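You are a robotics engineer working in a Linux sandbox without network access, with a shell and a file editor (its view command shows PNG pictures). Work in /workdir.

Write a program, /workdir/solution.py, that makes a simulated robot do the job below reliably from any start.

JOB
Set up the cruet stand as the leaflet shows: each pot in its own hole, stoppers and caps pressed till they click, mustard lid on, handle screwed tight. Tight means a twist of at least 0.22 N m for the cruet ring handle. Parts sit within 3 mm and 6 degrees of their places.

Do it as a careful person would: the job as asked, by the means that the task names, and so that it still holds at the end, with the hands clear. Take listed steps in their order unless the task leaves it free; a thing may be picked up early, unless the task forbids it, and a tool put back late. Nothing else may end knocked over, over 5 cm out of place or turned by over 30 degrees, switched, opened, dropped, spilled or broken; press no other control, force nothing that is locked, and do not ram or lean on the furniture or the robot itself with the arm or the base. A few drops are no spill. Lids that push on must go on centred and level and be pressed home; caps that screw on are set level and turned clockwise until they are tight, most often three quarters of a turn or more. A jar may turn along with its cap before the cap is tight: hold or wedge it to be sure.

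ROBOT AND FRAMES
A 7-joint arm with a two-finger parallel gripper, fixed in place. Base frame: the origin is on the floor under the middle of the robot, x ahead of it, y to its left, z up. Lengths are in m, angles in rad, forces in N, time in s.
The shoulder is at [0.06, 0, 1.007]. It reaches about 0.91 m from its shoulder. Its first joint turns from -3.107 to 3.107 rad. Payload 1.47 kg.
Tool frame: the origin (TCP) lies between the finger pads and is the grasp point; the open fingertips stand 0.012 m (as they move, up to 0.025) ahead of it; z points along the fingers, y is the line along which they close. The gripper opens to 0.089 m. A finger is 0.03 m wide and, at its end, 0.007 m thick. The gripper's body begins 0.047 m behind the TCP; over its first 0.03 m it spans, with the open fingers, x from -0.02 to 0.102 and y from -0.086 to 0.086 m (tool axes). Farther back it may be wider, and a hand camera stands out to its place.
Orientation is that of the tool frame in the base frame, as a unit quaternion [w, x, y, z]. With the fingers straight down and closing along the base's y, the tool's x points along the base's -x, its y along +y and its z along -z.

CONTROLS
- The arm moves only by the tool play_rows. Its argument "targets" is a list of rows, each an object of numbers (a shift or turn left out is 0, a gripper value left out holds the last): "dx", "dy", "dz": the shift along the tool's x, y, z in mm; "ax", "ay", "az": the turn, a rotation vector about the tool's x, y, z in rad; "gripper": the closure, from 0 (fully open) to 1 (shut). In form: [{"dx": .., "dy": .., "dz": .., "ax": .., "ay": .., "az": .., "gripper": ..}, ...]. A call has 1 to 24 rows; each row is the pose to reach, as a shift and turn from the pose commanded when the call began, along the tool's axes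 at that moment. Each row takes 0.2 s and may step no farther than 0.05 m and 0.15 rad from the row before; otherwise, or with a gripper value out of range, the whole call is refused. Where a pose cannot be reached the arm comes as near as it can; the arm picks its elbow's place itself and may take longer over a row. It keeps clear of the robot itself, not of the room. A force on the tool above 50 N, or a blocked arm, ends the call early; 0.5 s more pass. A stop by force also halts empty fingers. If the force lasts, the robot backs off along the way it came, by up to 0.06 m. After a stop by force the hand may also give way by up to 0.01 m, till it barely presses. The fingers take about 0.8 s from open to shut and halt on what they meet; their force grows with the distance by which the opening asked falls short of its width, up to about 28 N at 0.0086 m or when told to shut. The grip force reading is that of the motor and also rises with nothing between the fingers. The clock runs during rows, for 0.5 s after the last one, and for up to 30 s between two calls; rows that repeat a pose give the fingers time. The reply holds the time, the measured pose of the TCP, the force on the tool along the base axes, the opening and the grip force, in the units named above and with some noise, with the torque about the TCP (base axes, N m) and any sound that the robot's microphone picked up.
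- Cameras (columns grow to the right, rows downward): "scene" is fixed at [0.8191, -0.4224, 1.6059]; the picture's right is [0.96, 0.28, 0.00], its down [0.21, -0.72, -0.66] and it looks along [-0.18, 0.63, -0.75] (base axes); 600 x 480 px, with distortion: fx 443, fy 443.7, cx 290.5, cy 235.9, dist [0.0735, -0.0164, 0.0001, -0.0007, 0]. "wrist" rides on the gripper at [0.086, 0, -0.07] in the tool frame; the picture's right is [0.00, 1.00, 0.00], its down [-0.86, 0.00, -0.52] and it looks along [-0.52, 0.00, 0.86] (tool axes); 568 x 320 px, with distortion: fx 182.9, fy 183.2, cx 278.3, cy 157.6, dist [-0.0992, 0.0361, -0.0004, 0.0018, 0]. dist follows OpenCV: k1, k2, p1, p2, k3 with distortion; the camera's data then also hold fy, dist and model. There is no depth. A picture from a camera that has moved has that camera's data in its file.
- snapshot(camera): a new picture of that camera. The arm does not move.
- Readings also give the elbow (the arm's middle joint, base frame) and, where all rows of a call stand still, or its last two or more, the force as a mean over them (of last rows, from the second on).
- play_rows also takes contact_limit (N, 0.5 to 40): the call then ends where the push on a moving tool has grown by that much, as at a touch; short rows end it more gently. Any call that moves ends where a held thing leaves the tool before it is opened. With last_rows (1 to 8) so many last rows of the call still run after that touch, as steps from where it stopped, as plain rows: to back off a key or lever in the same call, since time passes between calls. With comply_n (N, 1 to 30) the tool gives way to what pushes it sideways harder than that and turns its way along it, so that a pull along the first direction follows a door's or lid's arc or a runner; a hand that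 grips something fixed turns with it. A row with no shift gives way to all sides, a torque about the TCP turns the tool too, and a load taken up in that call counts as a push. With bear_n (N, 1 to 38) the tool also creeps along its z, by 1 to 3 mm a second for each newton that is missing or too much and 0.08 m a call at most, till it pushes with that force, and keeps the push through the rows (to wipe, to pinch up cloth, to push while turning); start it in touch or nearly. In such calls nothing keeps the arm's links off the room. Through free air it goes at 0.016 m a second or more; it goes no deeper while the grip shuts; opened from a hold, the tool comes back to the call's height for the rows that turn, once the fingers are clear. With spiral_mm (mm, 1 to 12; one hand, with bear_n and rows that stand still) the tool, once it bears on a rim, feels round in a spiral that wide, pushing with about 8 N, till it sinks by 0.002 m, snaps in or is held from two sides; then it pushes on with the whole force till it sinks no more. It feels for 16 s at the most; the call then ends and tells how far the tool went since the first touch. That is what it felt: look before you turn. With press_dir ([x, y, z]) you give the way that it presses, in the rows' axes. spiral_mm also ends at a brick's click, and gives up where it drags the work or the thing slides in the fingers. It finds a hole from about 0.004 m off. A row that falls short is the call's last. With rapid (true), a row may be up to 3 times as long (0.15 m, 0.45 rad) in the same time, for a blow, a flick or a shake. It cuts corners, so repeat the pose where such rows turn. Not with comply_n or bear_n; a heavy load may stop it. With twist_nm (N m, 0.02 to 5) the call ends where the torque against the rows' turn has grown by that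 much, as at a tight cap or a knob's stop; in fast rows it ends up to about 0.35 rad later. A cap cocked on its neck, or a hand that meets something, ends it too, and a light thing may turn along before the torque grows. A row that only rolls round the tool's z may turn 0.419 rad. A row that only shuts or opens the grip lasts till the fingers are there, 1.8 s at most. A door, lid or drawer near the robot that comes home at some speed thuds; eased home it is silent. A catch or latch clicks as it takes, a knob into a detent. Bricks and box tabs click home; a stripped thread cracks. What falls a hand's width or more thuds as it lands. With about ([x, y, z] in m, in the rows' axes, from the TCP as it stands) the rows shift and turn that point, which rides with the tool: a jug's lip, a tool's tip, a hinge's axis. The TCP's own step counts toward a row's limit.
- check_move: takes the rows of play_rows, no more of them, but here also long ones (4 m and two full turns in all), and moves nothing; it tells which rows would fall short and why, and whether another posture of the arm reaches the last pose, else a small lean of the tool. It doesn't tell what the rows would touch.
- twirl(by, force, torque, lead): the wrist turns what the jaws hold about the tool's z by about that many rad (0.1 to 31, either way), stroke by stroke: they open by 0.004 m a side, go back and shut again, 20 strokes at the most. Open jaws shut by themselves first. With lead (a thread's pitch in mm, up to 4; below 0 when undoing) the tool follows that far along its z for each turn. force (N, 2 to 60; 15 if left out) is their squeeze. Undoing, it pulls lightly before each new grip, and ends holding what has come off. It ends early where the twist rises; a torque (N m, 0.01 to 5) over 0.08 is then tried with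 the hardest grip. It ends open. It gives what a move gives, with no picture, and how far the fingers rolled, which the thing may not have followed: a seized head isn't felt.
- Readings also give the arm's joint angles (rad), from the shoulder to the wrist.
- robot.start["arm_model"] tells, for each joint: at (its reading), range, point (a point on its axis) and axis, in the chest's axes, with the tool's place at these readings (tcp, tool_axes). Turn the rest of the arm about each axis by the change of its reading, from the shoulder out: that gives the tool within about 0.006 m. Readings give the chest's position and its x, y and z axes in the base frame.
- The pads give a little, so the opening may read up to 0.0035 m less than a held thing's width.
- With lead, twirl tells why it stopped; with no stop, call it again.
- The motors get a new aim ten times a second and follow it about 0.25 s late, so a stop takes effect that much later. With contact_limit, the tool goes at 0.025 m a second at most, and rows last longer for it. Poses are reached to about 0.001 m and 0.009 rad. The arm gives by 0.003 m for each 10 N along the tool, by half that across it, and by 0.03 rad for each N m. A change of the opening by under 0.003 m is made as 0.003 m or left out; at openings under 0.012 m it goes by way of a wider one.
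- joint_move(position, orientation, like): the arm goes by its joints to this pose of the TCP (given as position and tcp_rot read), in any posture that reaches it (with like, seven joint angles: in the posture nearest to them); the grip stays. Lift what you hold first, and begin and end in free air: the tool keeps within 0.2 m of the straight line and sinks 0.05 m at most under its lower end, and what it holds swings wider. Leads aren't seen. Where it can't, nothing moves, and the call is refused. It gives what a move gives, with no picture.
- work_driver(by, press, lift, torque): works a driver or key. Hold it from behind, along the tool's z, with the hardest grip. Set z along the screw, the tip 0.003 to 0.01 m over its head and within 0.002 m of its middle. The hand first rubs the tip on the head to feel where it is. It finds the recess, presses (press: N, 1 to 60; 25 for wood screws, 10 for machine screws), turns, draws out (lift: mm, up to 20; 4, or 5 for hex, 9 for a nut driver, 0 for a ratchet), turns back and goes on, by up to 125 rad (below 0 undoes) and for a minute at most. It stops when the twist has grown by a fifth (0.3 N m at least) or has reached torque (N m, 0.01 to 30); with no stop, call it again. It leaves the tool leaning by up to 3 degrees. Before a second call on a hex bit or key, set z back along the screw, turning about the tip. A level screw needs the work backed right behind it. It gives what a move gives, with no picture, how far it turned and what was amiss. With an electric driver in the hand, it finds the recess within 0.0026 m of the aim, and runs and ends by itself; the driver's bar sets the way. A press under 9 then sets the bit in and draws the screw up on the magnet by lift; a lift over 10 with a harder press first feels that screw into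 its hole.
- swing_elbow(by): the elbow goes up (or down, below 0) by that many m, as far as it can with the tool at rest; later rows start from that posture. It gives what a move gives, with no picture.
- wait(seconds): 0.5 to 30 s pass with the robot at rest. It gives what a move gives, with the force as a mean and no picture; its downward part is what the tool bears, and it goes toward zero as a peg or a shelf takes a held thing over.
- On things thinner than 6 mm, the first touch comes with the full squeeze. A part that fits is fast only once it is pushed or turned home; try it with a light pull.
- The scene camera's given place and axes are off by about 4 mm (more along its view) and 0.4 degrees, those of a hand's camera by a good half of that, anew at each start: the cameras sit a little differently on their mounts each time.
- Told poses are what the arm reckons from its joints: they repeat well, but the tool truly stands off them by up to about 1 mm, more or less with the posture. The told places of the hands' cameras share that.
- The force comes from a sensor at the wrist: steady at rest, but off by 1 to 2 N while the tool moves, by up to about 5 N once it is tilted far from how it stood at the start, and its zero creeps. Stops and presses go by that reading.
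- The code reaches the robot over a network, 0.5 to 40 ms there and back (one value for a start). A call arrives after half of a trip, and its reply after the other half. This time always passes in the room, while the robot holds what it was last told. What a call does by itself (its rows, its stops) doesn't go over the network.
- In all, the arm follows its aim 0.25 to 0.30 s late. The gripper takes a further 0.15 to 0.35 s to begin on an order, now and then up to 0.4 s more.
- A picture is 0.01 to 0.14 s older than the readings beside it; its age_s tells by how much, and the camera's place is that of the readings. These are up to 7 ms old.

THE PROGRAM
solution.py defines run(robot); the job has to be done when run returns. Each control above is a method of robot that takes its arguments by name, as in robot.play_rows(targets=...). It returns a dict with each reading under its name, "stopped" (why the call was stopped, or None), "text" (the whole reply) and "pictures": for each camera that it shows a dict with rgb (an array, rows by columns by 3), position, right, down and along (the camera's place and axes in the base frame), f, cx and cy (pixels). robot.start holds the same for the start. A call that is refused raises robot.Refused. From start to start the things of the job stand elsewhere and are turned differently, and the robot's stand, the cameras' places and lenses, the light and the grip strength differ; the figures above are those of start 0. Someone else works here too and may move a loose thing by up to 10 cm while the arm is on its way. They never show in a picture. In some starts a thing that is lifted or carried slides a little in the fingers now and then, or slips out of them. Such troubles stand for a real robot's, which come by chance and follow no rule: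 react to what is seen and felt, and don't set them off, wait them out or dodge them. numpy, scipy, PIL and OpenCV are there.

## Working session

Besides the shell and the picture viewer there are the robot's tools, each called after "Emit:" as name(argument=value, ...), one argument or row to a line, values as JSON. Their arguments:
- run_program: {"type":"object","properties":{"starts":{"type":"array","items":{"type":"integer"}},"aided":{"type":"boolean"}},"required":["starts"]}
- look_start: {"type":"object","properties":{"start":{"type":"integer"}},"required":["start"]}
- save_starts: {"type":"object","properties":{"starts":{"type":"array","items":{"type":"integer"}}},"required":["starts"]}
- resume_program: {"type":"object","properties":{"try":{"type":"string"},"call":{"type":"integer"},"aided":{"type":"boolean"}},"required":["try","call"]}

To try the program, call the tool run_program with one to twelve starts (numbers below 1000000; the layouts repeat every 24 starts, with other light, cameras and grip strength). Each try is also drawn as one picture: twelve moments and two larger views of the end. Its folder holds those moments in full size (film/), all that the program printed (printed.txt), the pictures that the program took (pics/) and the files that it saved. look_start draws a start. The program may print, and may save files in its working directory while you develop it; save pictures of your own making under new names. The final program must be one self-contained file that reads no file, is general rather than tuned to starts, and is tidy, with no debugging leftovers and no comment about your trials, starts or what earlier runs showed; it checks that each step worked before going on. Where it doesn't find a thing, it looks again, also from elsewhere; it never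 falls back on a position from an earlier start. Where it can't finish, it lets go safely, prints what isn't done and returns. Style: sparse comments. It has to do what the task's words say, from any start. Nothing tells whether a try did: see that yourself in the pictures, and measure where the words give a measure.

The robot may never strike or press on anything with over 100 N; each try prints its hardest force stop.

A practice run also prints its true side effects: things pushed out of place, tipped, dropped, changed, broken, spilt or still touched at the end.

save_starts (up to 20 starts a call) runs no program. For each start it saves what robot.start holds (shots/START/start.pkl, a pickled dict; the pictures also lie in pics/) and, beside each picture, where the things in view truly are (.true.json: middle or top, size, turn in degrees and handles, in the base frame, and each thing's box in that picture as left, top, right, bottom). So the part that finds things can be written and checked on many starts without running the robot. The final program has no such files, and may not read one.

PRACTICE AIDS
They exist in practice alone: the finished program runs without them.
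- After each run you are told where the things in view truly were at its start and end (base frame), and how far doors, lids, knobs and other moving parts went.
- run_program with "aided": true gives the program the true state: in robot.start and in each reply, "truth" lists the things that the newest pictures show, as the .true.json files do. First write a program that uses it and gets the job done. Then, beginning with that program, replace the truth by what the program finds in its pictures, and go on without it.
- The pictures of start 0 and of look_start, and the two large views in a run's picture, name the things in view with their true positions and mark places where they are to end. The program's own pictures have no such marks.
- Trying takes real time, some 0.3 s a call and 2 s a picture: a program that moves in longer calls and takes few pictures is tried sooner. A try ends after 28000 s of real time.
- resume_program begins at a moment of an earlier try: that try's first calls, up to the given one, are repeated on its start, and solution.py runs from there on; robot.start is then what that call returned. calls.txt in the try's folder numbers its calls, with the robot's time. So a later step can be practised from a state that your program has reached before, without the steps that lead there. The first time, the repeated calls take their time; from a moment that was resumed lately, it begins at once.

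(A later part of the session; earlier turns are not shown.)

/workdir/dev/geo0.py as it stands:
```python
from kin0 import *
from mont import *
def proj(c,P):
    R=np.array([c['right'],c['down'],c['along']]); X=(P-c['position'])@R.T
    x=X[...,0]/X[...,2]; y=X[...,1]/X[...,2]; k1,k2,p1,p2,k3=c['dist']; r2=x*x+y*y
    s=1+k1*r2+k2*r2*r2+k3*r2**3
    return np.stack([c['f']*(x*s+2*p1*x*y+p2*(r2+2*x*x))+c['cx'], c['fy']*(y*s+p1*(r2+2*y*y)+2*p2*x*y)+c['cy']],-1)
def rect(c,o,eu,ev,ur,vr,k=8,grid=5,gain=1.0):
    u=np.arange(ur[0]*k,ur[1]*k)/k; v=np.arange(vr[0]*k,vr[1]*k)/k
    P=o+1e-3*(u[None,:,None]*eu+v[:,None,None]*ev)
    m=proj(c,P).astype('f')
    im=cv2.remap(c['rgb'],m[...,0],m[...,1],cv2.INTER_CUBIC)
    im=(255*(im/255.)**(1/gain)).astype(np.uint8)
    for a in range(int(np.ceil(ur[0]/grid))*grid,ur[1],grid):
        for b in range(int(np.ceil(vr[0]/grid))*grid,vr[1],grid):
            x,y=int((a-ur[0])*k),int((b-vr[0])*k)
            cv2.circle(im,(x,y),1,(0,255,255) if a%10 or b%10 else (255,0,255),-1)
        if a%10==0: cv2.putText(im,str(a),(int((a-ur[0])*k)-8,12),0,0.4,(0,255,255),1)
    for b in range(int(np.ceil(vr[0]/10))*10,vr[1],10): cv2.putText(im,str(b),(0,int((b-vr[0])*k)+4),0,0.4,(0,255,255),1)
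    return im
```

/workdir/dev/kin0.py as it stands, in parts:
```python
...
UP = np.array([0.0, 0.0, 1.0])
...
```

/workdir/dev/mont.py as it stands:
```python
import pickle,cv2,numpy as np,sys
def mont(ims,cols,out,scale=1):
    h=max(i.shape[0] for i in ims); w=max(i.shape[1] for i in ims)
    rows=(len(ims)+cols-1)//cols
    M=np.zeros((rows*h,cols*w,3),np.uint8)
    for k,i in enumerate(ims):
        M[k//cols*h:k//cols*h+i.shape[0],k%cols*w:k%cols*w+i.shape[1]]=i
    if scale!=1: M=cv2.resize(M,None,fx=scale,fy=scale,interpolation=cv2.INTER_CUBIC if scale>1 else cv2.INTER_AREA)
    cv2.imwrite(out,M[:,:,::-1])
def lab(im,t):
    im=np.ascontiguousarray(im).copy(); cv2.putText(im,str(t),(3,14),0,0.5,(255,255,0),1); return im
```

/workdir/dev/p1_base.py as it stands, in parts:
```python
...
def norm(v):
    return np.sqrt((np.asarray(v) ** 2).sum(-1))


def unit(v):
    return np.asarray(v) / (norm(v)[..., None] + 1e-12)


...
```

Emit:
run_program(
  starts=[240,242,248,249,252,254,256,257,258,259,261,262],
  aided=true,
)

```text
start 240: the program ran to its end; ended at 206 s after 171 calls; force stops 0; side effects: none; picture: runs/012_start240/film.png
truly, at the start (base frame, m): cruet stand foot middle [0.589, 0.216, 0.789], turned -31.0 degrees; cruet spacer sleeve middle [0.885, -0.083, 0.758], turned -79.0 degrees; cruet gallery plate middle [0.787, 0.031, 0.771], turned -45.0 degrees; stoneware oil cruet middle [0.4, 0.622, 0.763], turned 131.0 degrees; stoneware vinegar cruet middle [0.522, 0.507, 0.763], turned -44.0 degrees; china salt pot middle [0.177, 0.482, 0.756], turned -135.0 degrees; china pepper pot middle [0.447, 0.328, 0.78], turned -41.0 degrees; stoneware mustard pot middle [0.697, -0.11, 0.775], turned 112.0 degrees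; mustard pot lid middle [0.507, 0.04, 0.754], turned 36.0 degrees; cruet stopper middle [0.419, 0.27, 0.754], turned 140.0 degrees; cruet stopper middle [0.495, 0.383, 0.762], turned 40.0 degrees; shaker cap middle [0.37, 0.227, 0.754], turned -52.0 degrees; shaker cap middle [0.181, 0.384, 0.757], turned -44.0 degrees; cruet ring handle middle [0.629, -0.051, 0.756], turned -28.0 degrees; cruet gallery board middle [0.746, -0.011, 0.75], turned -45.0 degrees; cruet pot board middle [0.326, 0.385, 0.751], turned -46.0 degrees
truly, at the end (base frame, m): cruet stand foot middle [0.589, 0.216, 0.789], turned -31.0 degrees; cruet spacer sleeve middle [0.885, -0.083, 0.758], turned -79.0 degrees; cruet gallery plate middle [0.787, 0.031, 0.771], turned -45.0 degrees; stoneware oil cruet middle [0.4, 0.622, 0.763], turned 131.0 degrees; stoneware vinegar cruet middle [0.522, 0.507, 0.763], turned -44.0 degrees; china salt pot middle [0.177, 0.482, 0.756], turned -135.0 degrees; china pepper pot middle [0.447, 0.328, 0.78], turned -41.0 degrees; stoneware mustard pot middle [0.697, -0.11, 0.775], turned 112.0 degrees; mustard pot lid middle [0.507, 0.04, 0.754], turned 36.0 degrees; cruet stopper middle [0.419, 0.27, 0.754], turned 140.0 degrees; cruet stopper middle [0.495, 0.383, 0.762], turned 40.0 degrees; shaker cap middle [0.37, 0.227, 0.754], turned -52.0 degrees; shaker cap middle [0.181, 0.384, 0.757], turned -44.0 degrees; cruet ring handle middle [0.629, -0.051, 0.756], turned -28.0 degrees; cruet gallery board middle [0.746, -0.011, 0.75], turned -45.0 degrees; small blue t-shirt middle [1.11, -0.085, 0.775], its own corners (two of the hem, then the upper outer ends) [[1.063, -0.132, 0.742], [1.099, -0.091, 0.741], [1.201, -0.129, 0.741], [1.017, -0.069, 0.741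]], the middle of its top edge [1.193, -0.019, 0.744], 21% lying open

start 242: the program ran to its end; ended at 181 s after 163 calls; force stops 0; side effects: none; picture: runs/012_start242/film.png
truly, at the start (base frame, m): cruet stand foot middle [0.476, 0.311, 0.789], turned 67.0 degrees; cruet spacer sleeve middle [0.633, -0.088, 0.762], turned -179.0 degrees; cruet gallery plate middle [0.683, 0.131, 0.771], turned -46.0 degrees; stoneware oil cruet middle [0.167, 0.732, 0.763], turned -139.0 degrees; stoneware vinegar cruet middle [0.354, 0.472, 0.805], turned 124.0 degrees; china salt pot middle [0.181, 0.491, 0.78], turned 57.0 degrees; china pepper pot middle [0.461, 0.537, 0.756], turned -44.0 degrees; stoneware mustard pot middle [0.736, 0.002, 0.775], turned -35.0 degrees; mustard pot lid middle [0.381, 0.167, 0.754], turned -81.0 degrees; cruet stopper middle [0.096, 0.507, 0.762], turned -121.0 degrees; cruet stopper middle [0.121, 0.583, 0.754], turned 33.0 degrees; shaker cap middle [0.208, 0.426, 0.757], turned 48.0 degrees; shaker cap middle [0.249, 0.355, 0.757], turned 15.0 degrees; cruet ring handle middle [0.467, 0.057, 0.754], turned 118.0 degrees; cruet pot board middle [0.237, 0.498, 0.751], turned -45.0 degrees
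truly, at the end (base frame, m): cruet stand foot middle [0.492, 0.364, 0.789], turned 68.0 degrees; cruet spacer sleeve middle [0.633, -0.088, 0.762], turned -179.0 degrees; cruet gallery plate middle [0.683, 0.131, 0.771], turned -46.0 degrees; stoneware oil cruet middle [0.167, 0.732, 0.763], turned -139.0 degrees; stoneware vinegar cruet middle [0.354, 0.472, 0.805], turned 124.0 degrees; china salt pot middle [0.181, 0.491, 0.78], turned 57.0 degrees; china pepper pot middle [0.461, 0.537, 0.756], turned -44.0 degrees; stoneware mustard pot middle [0.736, 0.002, 0.775], turned -35.0 degrees; mustard pot lid middle [0.381, 0.167, 0.754], turned -81.0 degrees; cruet stopper middle [0.096, 0.507, 0.762], turned -121.0 degrees; cruet stopper middle [0.121, 0.583, 0.754], turned 33.0 degrees; shaker cap middle [0.208, 0.426, 0.757], turned 48.0 degrees; shaker cap middle [0.249, 0.355, 0.757], turned 15.0 degrees; cruet ring handle middle [0.467, 0.057, 0.754], turned 118.0 degrees; cruet gallery board middle [0.641, 0.091, 0.75], turned -46.0 degrees; small blue t-shirt middle [1.004, 0.021, 0.775], its own corners (two of the hem, then the upper outer ends) [[0.957, -0.026, 0.742], [0.993, 0.015, 0.741], [1.095, -0.022, 0.741], [0.911, 0.037, 0.741]], the middle of its top edge [1.087, 0.087, 0.744], 21% lying open

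start 248: the program ran to its end; ended at 174 s after 167 calls; force stops 0; side effects: none; picture: runs/012_start248/film.png
truly, at the start (base frame, m): cruet stand foot middle [0.472, 0.364, 0.789], turned -50.0 degrees; cruet spacer sleeve middle [0.644, -0.011, 0.762], turned -72.0 degrees; cruet gallery plate middle [0.616, 0.15, 0.771], turned -142.0 degrees; stoneware oil cruet middle [0.337, 0.612, 0.805], turned -41.0 degrees; stoneware vinegar cruet middle [0.106, 0.753, 0.763], turned 44.0 degrees; china salt pot middle [-0.013, 0.576, 0.756], turned 46.0 degrees; china pepper pot middle [0.031, 0.638, 0.756], turned 51.0 degrees; stoneware mustard pot middle [0.589, -0.082, 0.771], turned 119.0 degrees; mustard pot lid middle [0.416, 0.184, 0.754], turned 60.0 degrees; cruet stopper middle [0.175, 0.383, 0.754], turned -57.0 degrees; cruet stopper middle [0.331, 0.401, 0.754], turned 154.0 degrees; shaker cap middle [0.125, 0.485, 0.757], turned 13.0 degrees; shaker cap middle [0.249, 0.379, 0.755], turned 137.0 degrees; cruet ring handle middle [0.331, 0.232, 0.749], turned -46.0 degrees; cruet pot board middle [0.21, 0.549, 0.751], turned -41.0 degrees
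truly, at the end (base frame, m): cruet stand foot middle [0.472, 0.364, 0.789], turned -50.0 degrees; cruet spacer sleeve middle [0.644, -0.011, 0.762], turned -72.0 degrees; cruet gallery plate middle [0.616, 0.15, 0.771], turned -142.0 degrees; stoneware oil cruet middle [0.337, 0.612, 0.805], turned -41.0 degrees; stoneware vinegar cruet middle [0.106, 0.753, 0.763], turned 44.0 degrees; stoneware mustard pot middle [0.589, -0.082, 0.771], turned 119.0 degrees; mustard pot lid middle [0.416, 0.184, 0.754], turned 60.0 degrees; cruet ring handle middle [0.331, 0.232, 0.749], turned -46.0 degrees; cruet gallery board middle [0.607, 0.114, 0.75], turned -42.0 degrees; small blue t-shirt middle [0.968, 0.057, 0.775], its own corners (two of the hem, then the upper outer ends) [[0.922, 0.009, 0.742], [0.958, 0.051, 0.741], [1.06, 0.013, 0.741], [0.876, 0.073, 0.741]], the middle of its top edge [1.052, 0.122, 0.744], 21% lying open

start 249: the program ran to its end; ended at 178 s after 168 calls; force stops 0; side effects: none; picture: runs/012_start249/film.png
truly, at the start (base frame, m): cruet stand foot middle [0.536, 0.376, 0.789], turned -41.0 degrees; cruet spacer sleeve middle [0.69, 0.031, 0.762], turned 0.0 degrees; cruet gallery plate middle [0.723, 0.173, 0.771], turned -44.0 degrees; stoneware oil cruet middle [0.363, 0.636, 0.805], turned 62.0 degrees; stoneware vinegar cruet middle [0.162, 0.737, 0.763], turned -136.0 degrees; china salt pot middle [0.212, 0.4, 0.78], turned 131.0 degrees; china pepper pot middle [0.293, 0.479, 0.78], turned -168.0 degrees; stoneware mustard pot middle [0.812, 0.049, 0.771], turned -172.0 degrees; mustard pot lid middle [0.409, 0.207, 0.754], turned -110.0 degrees; cruet stopper middle [0.48, 0.538, 0.754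], turned 159.0 degrees; cruet stopper middle [0.105, 0.553, 0.762], turned -171.0 degrees; shaker cap middle [0.195, 0.464, 0.757], turned -39.0 degrees; shaker cap middle [0.145, 0.491, 0.757], turned -105.0 degrees; cruet ring handle middle [0.486, 0.125, 0.754], turned 42.0 degrees; cruet pot board middle [0.272, 0.534, 0.751], turned -45.0 degrees
truly, at the end (base frame, m): cruet stand foot middle [0.536, 0.376, 0.789], turned -41.0 degrees; cruet spacer sleeve middle [0.69, 0.031, 0.762], turned 0.0 degrees; cruet gallery plate middle [0.723, 0.173, 0.771], turned -44.0 degrees; stoneware oil cruet middle [0.363, 0.636, 0.805], turned 62.0 degrees; stoneware vinegar cruet middle [0.162, 0.737, 0.763], turned -136.0 degrees; china salt pot middle [0.212, 0.4, 0.78], turned 131.0 degrees; china pepper pot middle [0.293, 0.479, 0.78], turned -168.0 degrees; stoneware mustard pot middle [0.812, 0.049, 0.771], turned -172.0 degrees; mustard pot lid middle [0.409, 0.207, 0.754], turned -110.0 degrees; cruet stopper middle [0.48, 0.538, 0.754], turned 159.0 degrees; cruet stopper middle [0.105, 0.553, 0.762], turned -171.0 degrees; shaker cap middle [0.195, 0.464, 0.757], turned -39.0 degrees; shaker cap middle [0.145, 0.491, 0.757], turned -105.0 degrees; cruet ring handle middle [0.486, 0.125, 0.754], turned 42.0 degrees; cruet gallery board middle [0.682, 0.131, 0.75], turned -44.0 degrees; cruet stand leaflet middle [0.854, 0.355, 0.873], turned -45.0 degrees

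start 252: the program ran to its end; ended at 173 s after 156 calls; force stops 0; side effects: none; picture: runs/012_start252/film.png
truly, at the start (base frame, m): cruet stand foot middle [0.605, 0.348, 0.789], turned -44.0 degrees; cruet spacer sleeve middle [0.739, -0.073, 0.758], turned 68.0 degrees; cruet gallery plate middle [0.817, 0.13, 0.77], turned 135.0 degrees; stoneware oil cruet middle [0.57, 0.64, 0.763], turned -53.0 degrees; stoneware vinegar cruet middle [0.269, 0.761, 0.763], turned 38.0 degrees; china salt pot middle [0.297, 0.542, 0.78], turned -136.0 degrees; china pepper pot middle [0.22, 0.661, 0.756], turned 42.0 degrees; stoneware mustard pot middle [0.685, 0.085, 0.775], turned 170.0 degrees; mustard pot lid middle [0.509, 0.193, 0.754], turned -14.0 degrees; cruet stopper middle [0.278, 0.423, 0.762], turned 30.0 degrees; cruet stopper middle [0.368, 0.371, 0.762], turned -129.0 degrees; shaker cap middle [0.213, 0.555, 0.757], turned -136.0 degrees; shaker cap middle [0.51, 0.492, 0.755], turned -148.0 degrees; cruet ring handle middle [0.674, 0.174, 0.757], turned 113.0 degrees
truly, at the end (base frame, m): cruet stand foot middle [0.605, 0.348, 0.789], turned -44.0 degrees; cruet spacer sleeve middle [0.739, -0.073, 0.758], turned 68.0 degrees; cruet gallery plate middle [0.817, 0.13, 0.77], turned 135.0 degrees; stoneware oil cruet middle [0.57, 0.64, 0.763], turned -53.0 degrees; stoneware vinegar cruet middle [0.269, 0.761, 0.763], turned 38.0 degrees; china salt pot middle [0.297, 0.542, 0.78], turned -136.0 degrees; china pepper pot middle [0.22, 0.661, 0.756], turned 42.0 degrees; stoneware mustard pot middle [0.685, 0.085, 0.775], turned 170.0 degrees; mustard pot lid middle [0.509, 0.193, 0.754], turned -14.0 degrees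; cruet stopper middle [0.278, 0.423, 0.762], turned 30.0 degrees; cruet stopper middle [0.368, 0.371, 0.762], turned -129.0 degrees; shaker cap middle [0.213, 0.555, 0.757], turned -136.0 degrees; shaker cap middle [0.51, 0.492, 0.755], turned -148.0 degrees; cruet ring handle middle [0.674, 0.174, 0.757], turned 113.0 degrees; cruet gallery board middle [0.745, 0.129, 0.75], turned -46.0 degrees; small blue t-shirt middle [1.11, 0.057, 0.775], its own corners (two of the hem, then the upper outer ends) [[1.063, 0.009, 0.742], [1.099, 0.05, 0.741], [1.201, 0.013, 0.741], [1.017, 0.073, 0.741]], the middle of its top edge [1.193, 0.122, 0.744], 21% lying open

start 254: the program ran to its end; ended at 213 s after 182 calls; force stops 0; side effects: none; picture: runs/012_start254/film.png
truly, at the start (base frame, m): cruet stand foot middle [0.591, 0.277, 0.789], turned -51.0 degrees; cruet spacer sleeve middle [0.756, -0.115, 0.762], turned 150.0 degrees; cruet gallery plate middle [0.787, 0.101, 0.771], turned -45.0 degrees; stoneware oil cruet middle [0.327, 0.624, 0.805], turned 170.0 degrees; stoneware vinegar cruet middle [0.374, 0.539, 0.805], turned -105.0 degrees; china salt pot middle [0.307, 0.464, 0.78], turned -63.0 degrees; china pepper pot middle [0.385, 0.371, 0.78], turned -45.0 degrees; stoneware mustard pot middle [0.879, -0.078, 0.76], turned 50.0 degrees; mustard pot lid middle [0.652, 0.001, 0.762], turned -45.0 degrees; cruet stopper middle [0.354, 0.405, 0.762], turned -110.0 degrees; cruet stopper middle [0.296, 0.54, 0.762], turned 138.0 degrees; shaker cap middle [0.199, 0.393, 0.754], turned -58.0 degrees; shaker cap middle [0.456, 0.397, 0.757], turned -59.0 degrees; cruet ring handle middle [0.562, 0.043, 0.754], turned -42.0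 degrees; cruet gallery board middle [0.746, 0.06, 0.75], turned -45.0 degrees
truly, at the end (base frame, m): cruet stand foot middle [0.517, 0.215, 0.789], turned -53.0 degrees; cruet spacer sleeve middle [0.756, -0.115, 0.762], turned 150.0 degrees; cruet gallery plate middle [0.787, 0.101, 0.771], turned -45.0 degrees; stoneware oil cruet middle [0.327, 0.624, 0.805], turned 170.0 degrees; stoneware vinegar cruet middle [0.374, 0.539, 0.805], turned -105.0 degrees; china salt pot middle [0.307, 0.464, 0.78], turned -63.0 degrees; china pepper pot middle [0.385, 0.371, 0.78], turned -45.0 degrees; stoneware mustard pot middle [0.879, -0.078, 0.76], turned 50.0 degrees; mustard pot lid middle [0.652, 0.001, 0.762], turned -45.0 degrees; cruet stopper middle [0.354, 0.405, 0.762], turned -110.0 degrees; cruet stopper middle [0.296, 0.54, 0.762], turned 138.0 degrees; shaker cap middle [0.199, 0.393, 0.754], turned -58.0 degrees; shaker cap middle [0.456, 0.397, 0.757], turned -59.0 degrees; cruet ring handle middle [0.562, 0.043, 0.754], turned -42.0 degrees; cruet gallery board middle [0.746, 0.06, 0.75], turned -45.0 degrees; small blue t-shirt middle [1.11, -0.014, 0.775], its own corners (two of the hem, then the upper outer ends) [[1.063, -0.062, 0.742], [1.099, -0.02, 0.741], [1.201, -0.058, 0.741], [1.017, 0.002, 0.741]], the middle of its top edge [1.193, 0.051, 0.744], 21% lying open

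start 256: the program ran to its end; ended at 176 s after 175 calls; force stops 0; side effects: none; picture: runs/012_start256/film.png
truly, at the start (base frame, m): cruet stand foot middle [0.452, 0.345, 0.789], turned -43.0 degrees; cruet spacer sleeve middle [0.57, -0.051, 0.754], turned -78.0 degrees; cruet gallery plate middle [0.649, 0.181, 0.771], turned -44.0 degrees; stoneware oil cruet middle [0.413, 0.6, 0.797], turned -161.0 degrees; stoneware vinegar cruet middle [0.306, 0.614, 0.805], turned 43.0 degrees; china salt pot middle [0.055, 0.525, 0.78], turned -93.0 degrees; china pepper pot middle [0.327, 0.397, 0.767], turned -120.0 degrees; stoneware mustard pot middle [0.563, 0.119, 0.775], turned -58.0 degrees; mustard pot lid middle [0.339, 0.186, 0.754], turned 33.0 degrees; cruet stopper middle [0.343, 0.487, 0.762], turned 85.0 degrees; cruet stopper middle [0.061, 0.644, 0.754], turned 128.0 degrees; shaker cap middle [0.168, 0.362, 0.755], turned -44.0 degrees; shaker cap middle [0.173, 0.488, 0.757], turned 87.0 degrees; cruet ring handle middle [0.475, 0.087, 0.754], turned -164.0 degrees; cruet pot board middle [0.202, 0.534, 0.751], turned -45.0 degrees
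truly, at the end (base frame, m): cruet stand foot middle [0.452, 0.345, 0.789], turned -43.0 degrees; cruet spacer sleeve middle [0.57, -0.051, 0.754], turned -78.0 degrees; cruet gallery plate middle [0.649, 0.181, 0.771], turned -44.0 degrees; stoneware oil cruet middle [0.413, 0.6, 0.797], turned -161.0 degrees; stoneware vinegar cruet middle [0.306, 0.614, 0.805], turned 43.0 degrees; china salt pot middle [0.055, 0.525, 0.78], turned -93.0 degrees; china pepper pot middle [0.327, 0.397, 0.767], turned -120.0 degrees; stoneware mustard pot middle [0.563, 0.119, 0.775], turned -58.0 degrees; mustard pot lid middle [0.344, 0.187, 0.754], turned 28.0 degrees; cruet stopper middle [0.343, 0.487, 0.762], turned 85.0 degrees; cruet stopper middle [0.061, 0.644, 0.754], turned 128.0 degrees; shaker cap middle [0.168, 0.362, 0.755], turned -44.0 degrees; shaker cap middle [0.173, 0.488, 0.757], turned 87.0 degrees; cruet ring handle middle [0.475, 0.087, 0.754], turned -164.0 degrees; cruet gallery board middle [0.609, 0.139, 0.75], turned -44.0 degrees; small blue t-shirt middle [0.968, 0.057, 0.775], its own corners (two of the hem, then the upper outer ends) [[0.922, 0.009, 0.742], [0.958, 0.05, 0.741], [1.06, 0.013, 0.741], [0.876, 0.073, 0.741]], the middle of its top edge [1.052, 0.122, 0.744], 21% lying open

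start 257: the program ran to its end; ended at 201 s after 174 calls; force stops 0; side effects: none; picture: runs/012_start257/film.png
truly, at the start (base frame, m): cruet stand foot middle [0.484, 0.46, 0.789], turned -132.0 degrees; cruet spacer sleeve middle [0.651, 0.047, 0.762], turned 152.0 degrees; cruet gallery plate middle [0.711, 0.246, 0.771], turned -45.0 degrees; stoneware oil cruet middle [0.224, 0.711, 0.805], turned 163.0 degrees; stoneware vinegar cruet middle [0.392, 0.653, 0.805], turned 140.0 degrees; china salt pot middle [0.469, 0.575, 0.77], turned -139.0 degrees; china pepper pot middle [0.235, 0.43, 0.78], turned 86.0 degrees; stoneware mustard pot middle [0.644, 0.116, 0.775], turned -140.0 degrees; mustard pot lid middle [0.494, 0.169, 0.759], turned -131.0 degrees; cruet stopper middle [0.176, 0.613, 0.762], turned -63.0 degrees; cruet stopper middle [0.108, 0.612, 0.762], turned -62.0 degrees; shaker cap middle [0.15, 0.515, 0.757], turned -146.0 degrees; shaker cap middle [0.313, 0.522, 0.757], turned -174.0 degrees; cruet ring handle middle [0.544, 0.126, 0.754], turned 84.0 degrees; cruet pot board middle [0.259, 0.601, 0.751], turned -46.0 degrees
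truly, at the end (base frame, m): cruet stand foot middle [0.484, 0.46, 0.789], turned -132.0 degrees; cruet spacer sleeve middle [0.651, 0.047, 0.762], turned 152.0 degrees; cruet gallery plate middle [0.711, 0.246, 0.771], turned -45.0 degrees; stoneware oil cruet middle [0.224, 0.711, 0.805], turned 163.0 degrees; stoneware vinegar cruet middle [0.392, 0.653, 0.805], turned 140.0 degrees; china salt pot middle [0.469, 0.575, 0.77], turned -139.0 degrees; china pepper pot middle [0.235, 0.43, 0.78], turned 86.0 degrees; stoneware mustard pot middle [0.644, 0.116, 0.775], turned -140.0 degrees; mustard pot lid middle [0.494, 0.169, 0.759], turned -131.0 degrees; cruet stopper middle [0.176, 0.613, 0.762], turned -63.0 degrees; cruet stopper middle [0.108, 0.612, 0.762], turned -62.0 degrees; shaker cap middle [0.15, 0.515, 0.757], turned -146.0 degrees; shaker cap middle [0.313, 0.522, 0.757], turned -174.0 degrees; cruet ring handle middle [0.544, 0.126, 0.754], turned 84.0 degrees; cruet gallery board middle [0.67, 0.204, 0.75], turned -45.0 degrees

start 258: the program ran to its end; ended at 203 s after 174 calls; force stops 0; side effects: none; picture: runs/012_start258/film.png
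truly, at the start (base frame, m): cruet stand foot middle [0.498, 0.397, 0.789], turned -49.0 degrees; cruet spacer sleeve middle [0.606, 0.005, 0.762], turned 38.0 degrees; cruet gallery plate middle [0.68, 0.201, 0.771], turned -45.0 degrees; stoneware oil cruet middle [0.312, 0.779, 0.763], turned 134.0 degrees; stoneware vinegar cruet middle [0.425, 0.689, 0.763], turned -38.0 degrees; china salt pot middle [0.335, 0.506, 0.78], turned -148.0 degrees; china pepper pot middle [0.127, 0.52, 0.78], turned -139.0 degrees; stoneware mustard pot middle [0.665, -0.03, 0.771], turned 23.0 degrees; mustard pot lid middle [0.553, 0.144, 0.762], turned -40.0 degrees; cruet stopper middle [0.199, 0.485, 0.762], turned 43.0 degrees; cruet stopper middle [0.451, 0.538, 0.754], turned 126.0 degrees; shaker cap middle [0.194, 0.575, 0.757], turned 103.0 degrees; shaker cap middle [0.15, 0.665, 0.757], turned -125.0 degrees; cruet ring handle middle [0.478, 0.199, 0.754], turned 11.0 degrees
truly, at the end (base frame, m): cruet stand foot middle [0.498, 0.397, 0.789], turned -49.0 degrees; cruet spacer sleeve middle [0.606, 0.005, 0.762], turned 38.0 degrees; cruet gallery plate middle [0.68, 0.201, 0.771], turned -45.0 degrees; stoneware oil cruet middle [0.312, 0.779, 0.763], turned 134.0 degrees; stoneware vinegar cruet middle [0.425, 0.689, 0.763], turned -38.0 degrees; china salt pot middle [0.335, 0.506, 0.78], turned -148.0 degrees; china pepper pot middle [0.127, 0.52, 0.78], turned -139.0 degrees; stoneware mustard pot middle [0.665, -0.03, 0.771], turned 23.0 degrees; mustard pot lid middle [0.553, 0.144, 0.762], turned -40.0 degrees; cruet stopper middle [0.225, 0.424, 0.76], turned 23.0 degrees; cruet stopper middle [0.451, 0.538, 0.754], turned 126.0 degrees; shaker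 cap middle [0.194, 0.575, 0.757], turned 103.0 degrees; shaker cap middle [0.15, 0.665, 0.757], turned -125.0 degrees; cruet ring handle middle [0.478, 0.199, 0.754], turned 11.0 degrees; cruet gallery board middle [0.638, 0.159, 0.75], turned -45.0 degrees; small blue t-shirt middle [1.004, 0.092, 0.775], its own corners (two of the hem, then the upper outer ends) [[0.957, 0.044, 0.742], [0.993, 0.086, 0.741], [1.095, 0.048, 0.741], [0.911, 0.108, 0.741]], the middle of its top edge [1.087, 0.158, 0.744], 21% lying open

start 259: the program ran to its end; ended at 196 s after 175 calls; force stops 0; side effects: none; picture: runs/012_start259/film.png
truly, at the start (base frame, m): cruet stand foot middle [0.598, 0.312, 0.789], turned -48.0 degrees; cruet spacer sleeve middle [0.783, -0.097, 0.762], turned 67.0 degrees; cruet gallery plate middle [0.811, 0.064, 0.771], turned -49.0 degrees; stoneware oil cruet middle [0.392, 0.58, 0.805], turned -78.0 degrees; stoneware vinegar cruet middle [0.544, 0.59, 0.763], turned -41.0 degrees; china salt pot middle [0.526, 0.414, 0.768], turned -130.0 degrees; china pepper pot middle [0.355, 0.288, 0.78], turned -108.0 degrees; stoneware mustard pot middle [0.739, -0.026, 0.775], turned -49.0 degrees; mustard pot lid middle [0.628, 0.096, 0.759], turned -41.0 degrees; cruet stopper middle [0.31, 0.533, 0.762], turned -54.0 degrees; cruet stopper middle [0.258, 0.585, 0.754], turned 150.0 degrees; shaker cap middle [0.185, 0.433, 0.757], turned -134.0 degrees; shaker cap middle [0.421, 0.415, 0.757], turned 99.0 degrees; cruet ring handle middle [0.583, 0.015, 0.754], turned 2.0 degrees; cruet pot board middle [0.343, 0.463, 0.751], turned -45.0 degrees
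truly, at the end (base frame, m): cruet stand foot middle [0.598, 0.312, 0.789], turned -48.0 degrees; cruet spacer sleeve middle [0.783, -0.097, 0.762], turned 67.0 degrees; cruet gallery plate middle [0.811, 0.064, 0.771], turned -49.0 degrees; stoneware oil cruet middle [0.392, 0.58, 0.805], turned -78.0 degrees; stoneware vinegar cruet middle [0.544, 0.59, 0.763], turned -41.0 degrees; china salt pot middle [0.526, 0.414, 0.768], turned -130.0 degrees; china pepper pot middle [0.355, 0.288, 0.78], turned -108.0 degrees; stoneware mustard pot middle [0.739, -0.026, 0.775], turned -49.0 degrees; cruet stopper middle [0.31, 0.533, 0.762], turned -54.0 degrees; cruet stopper middle [0.258, 0.585, 0.754], turned 150.0 degrees; shaker cap middle [0.185, 0.433, 0.757], turned -134.0 degrees; shaker cap middle [0.421, 0.415, 0.757], turned 99.0 degrees; cruet ring handle middle [0.583, 0.015, 0.754], turned 2.0 degrees; cruet gallery board middle [0.767, 0.025, 0.75], turned -49.0 degrees; small blue t-shirt middle [1.11, -0.014, 0.775], its own corners (two of the hem, then the upper outer ends) [[1.063, -0.062, 0.742], [1.099, -0.02, 0.741], [1.201, -0.058, 0.741], [1.017, 0.002, 0.741]], the middle of its top edge [1.193, 0.051, 0.744], 21% lying open; cruet stand leaflet middle [0.928, 0.279, 0.873], turned -48.0 degrees

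start 261: the program ran to its end; ended at 181 s after 160 calls; force stops 0; side effects: none; picture: runs/012_start261/film.png
truly, at the start (base frame, m): cruet stand foot middle [0.406, 0.311, 0.789], turned 37.0 degrees; cruet spacer sleeve middle [0.536, -0.113, 0.753], turned -51.0 degrees; cruet gallery plate middle [0.648, 0.113, 0.77], turned -57.0 degrees; stoneware oil cruet middle [0.335, 0.617, 0.797], turned 137.0 degrees; stoneware vinegar cruet middle [0.042, 0.67, 0.763], turned -131.0 degrees; china salt pot middle [-0.017, 0.563, 0.757], turned 44.0 degrees; china pepper pot middle [0.249, 0.436, 0.78], turned 111.0 degrees; stoneware mustard pot middle [0.57, -0.024, 0.775], turned -127.0 degrees; mustard pot lid middle [0.521, 0.195, 0.762], turned -135.0 degrees; cruet stopper middle [0.357, 0.501, 0.762], turned -26.0 degrees; cruet stopper middle [0.076, 0.467, 0.762], turned 20.0 degrees; shaker cap middle [-0.017, 0.467, 0.754], turned -169.0 degrees; shaker cap middle [0.212, 0.399, 0.757], turned -132.0 degrees; cruet ring handle middle [0.57, 0.243, 0.756], turned -103.0 degrees; cruet stand leaflet middle [0.74, 0.321, 0.873], turned -43.0 degrees; cruet gallery board middle [0.57, 0.088, 0.75], turned -44.0 degrees
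truly, at the end (base frame, m): cruet stand foot middle [0.406, 0.311, 0.789], turned 37.0 degrees; cruet spacer sleeve middle [0.536, -0.113, 0.753], turned -51.0 degrees; cruet gallery plate middle [0.648, 0.113, 0.77], turned -57.0 degrees; stoneware oil cruet middle [0.335, 0.617, 0.797], turned 137.0 degrees; stoneware vinegar cruet middle [0.042, 0.67, 0.763], turned -131.0 degrees; stoneware mustard pot middle [0.57, -0.024, 0.775], turned -127.0 degrees; mustard pot lid middle [0.521, 0.195, 0.762], turned -135.0 degrees; cruet stopper middle [0.357, 0.501, 0.762], turned -26.0 degrees; cruet ring handle middle [0.57, 0.243, 0.756], turned -103.0 degrees; cruet gallery board middle [0.57, 0.088, 0.75], turned -44.0 degrees

start 262: the program ran to its end; ended at 178 s after 171 calls; force stops 0; side effects: none; picture: runs/012_start262/film.png
truly, at the start (base frame, m): cruet stand foot middle [0.448, 0.371, 0.789], turned -43.0 degrees; cruet spacer sleeve middle [0.535, -0.018, 0.754], turned -145.0 degrees; cruet gallery plate middle [0.723, 0.108, 0.766], turned 146.0 degrees; stoneware oil cruet middle [0.143, 0.703, 0.797], turned -134.0 degrees; stoneware vinegar cruet middle [0.401, 0.585, 0.797], turned -171.0 degrees; china salt pot middle [0.144, 0.544, 0.78], turned 148.0 degrees; china pepper pot middle [0.227, 0.398, 0.78], turned -158.0 degrees; stoneware mustard pot middle [0.672, -0.072, 0.76], turned 45.0 degrees; mustard pot lid middle [0.33, 0.217, 0.754], turned 110.0 degrees; cruet stopper middle [0.29, 0.458, 0.762], turned -147.0 degrees; cruet stopper middle [0.004, 0.587, 0.754], turned -48.0 degrees; shaker cap middle [0.353, 0.487, 0.756], turned 157.0 degrees; shaker cap middle [0.083, 0.486, 0.757], turned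 96.0 degrees; cruet ring handle middle [0.414, 0.097, 0.749], turned 17.0 degrees; cruet pot board middle [0.202, 0.534, 0.751], turned -45.0 degrees
truly, at the end (base frame, m): cruet stand foot middle [0.448, 0.371, 0.789], turned -43.0 degrees; cruet spacer sleeve middle [0.535, -0.018, 0.754], turned -145.0 degrees; cruet gallery plate middle [0.723, 0.108, 0.766], turned 146.0 degrees; china pepper pot middle [0.227, 0.398, 0.78], turned -158.0 degrees; stoneware mustard pot middle [0.672, -0.072, 0.76], turned 45.0 degrees; mustard pot lid middle [0.33, 0.217, 0.754], turned 110.0 degrees; cruet stopper middle [0.29, 0.458, 0.762], turned -147.0 degrees; shaker cap middle [0.353, 0.487, 0.756], turned 157.0 degrees; shaker cap middle [0.083, 0.486, 0.757], turned 96.0 degrees; cruet ring handle middle [0.414, 0.097, 0.749], turned 17.0 degrees; cruet gallery board middle [0.605, 0.131, 0.75], turned -45.0 degrees; small blue t-shirt middle [0.968, 0.057, 0.775], its own corners (two of the hem, then the upper outer ends) [[0.922, 0.009, 0.742], [0.958, 0.05, 0.741], [1.06, 0.013, 0.741], [0.876, 0.073, 0.741]], the middle of its top edge [1.052, 0.122, 0.744], 21% lying open; cruet stand leaflet middle [0.783, 0.348, 0.873], turned -44.0 degrees
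```

```bash
cd /workdir/dev
cat > t1.py <<'E'
from geo0 import *
import glob
ims=[]
for r in ('012_start249','012_start262','012_start248'):
    S=pickle.load(open(f'../runs/{r}/shots.pkl','rb')); seen=S[-1]['seen']
    for k in ('gboard','pboard'):
        t=seen[k][0]; o=np.array(t['centre']); o[2]=0.756 if k=='gboard' else 0.762; a=np.radians(t['yaw']); ex=np.array([np.cos(a),np.sin(a),0]); ey=np.cross(UP,ex)
        V=[s for s in S if (lambda u:30<u[1]<170 and 100<u[0]<460)(proj(s,o))]
        V.sort(key=lambda s:-unit(s['position']-o)[2]+abs(np.linalg.norm(s['position']-o)-.27))
        ims.append(rect(V[0],o,ex,-ey,(-150,150),(-150,150),2,grid=50,gain=1.3))
mont(ims,3,'../view/a.png')
S=pickle.load(open(f'../runs/012_start262/shots.pkl','rb')); t=S[-1]['seen']['leaflet'][0]; print(t)
o=np.array(t['centre']); a=np.radians(t['yaw']); ex=np.array([np.cos(a),np.sin(a),0]); ey=np.cross(UP,ex); o[2]=.74
ims=[]
for s in S[1:8]:
    im=s['rgb'].copy()
    for P in ([(-210,-96,0),(210,-96,0),(210,0,265),(-210,0,265),(-210,-96,0)],[(-210,0,265),(-210,96,0),(210,96,0),(210,0,265)]):
        P=np.array(P)*1e-3; P=np.concatenate([a+np.linspace(0,1,30)[:,None]*(b-a) for a,b in zip(P,P[1:])]); W=o+P[:,:1]*ex+P[:,1:2]*ey+P[:,2:]*UP
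        for u,w in zip(proj(s,W),W):
            if unit(w-s['position'])@s['along']>.45: cv2.circle(im,tuple(np.round(u).astype(int)),1,(255,0,255),-1)
    ims.append(im)
mont(ims[:6],3,'../view/b.png')
E
python3 t1.py
```

```text
{'name': 'cruet stand leaflet', 'centre': [0.783, 0.348, 0.873], 'size': [0.42, 0.193, 0.265], 'yaw': -44.0, 'tilt': 0, 'foot_top_z': [0.74, 1.005]}
```

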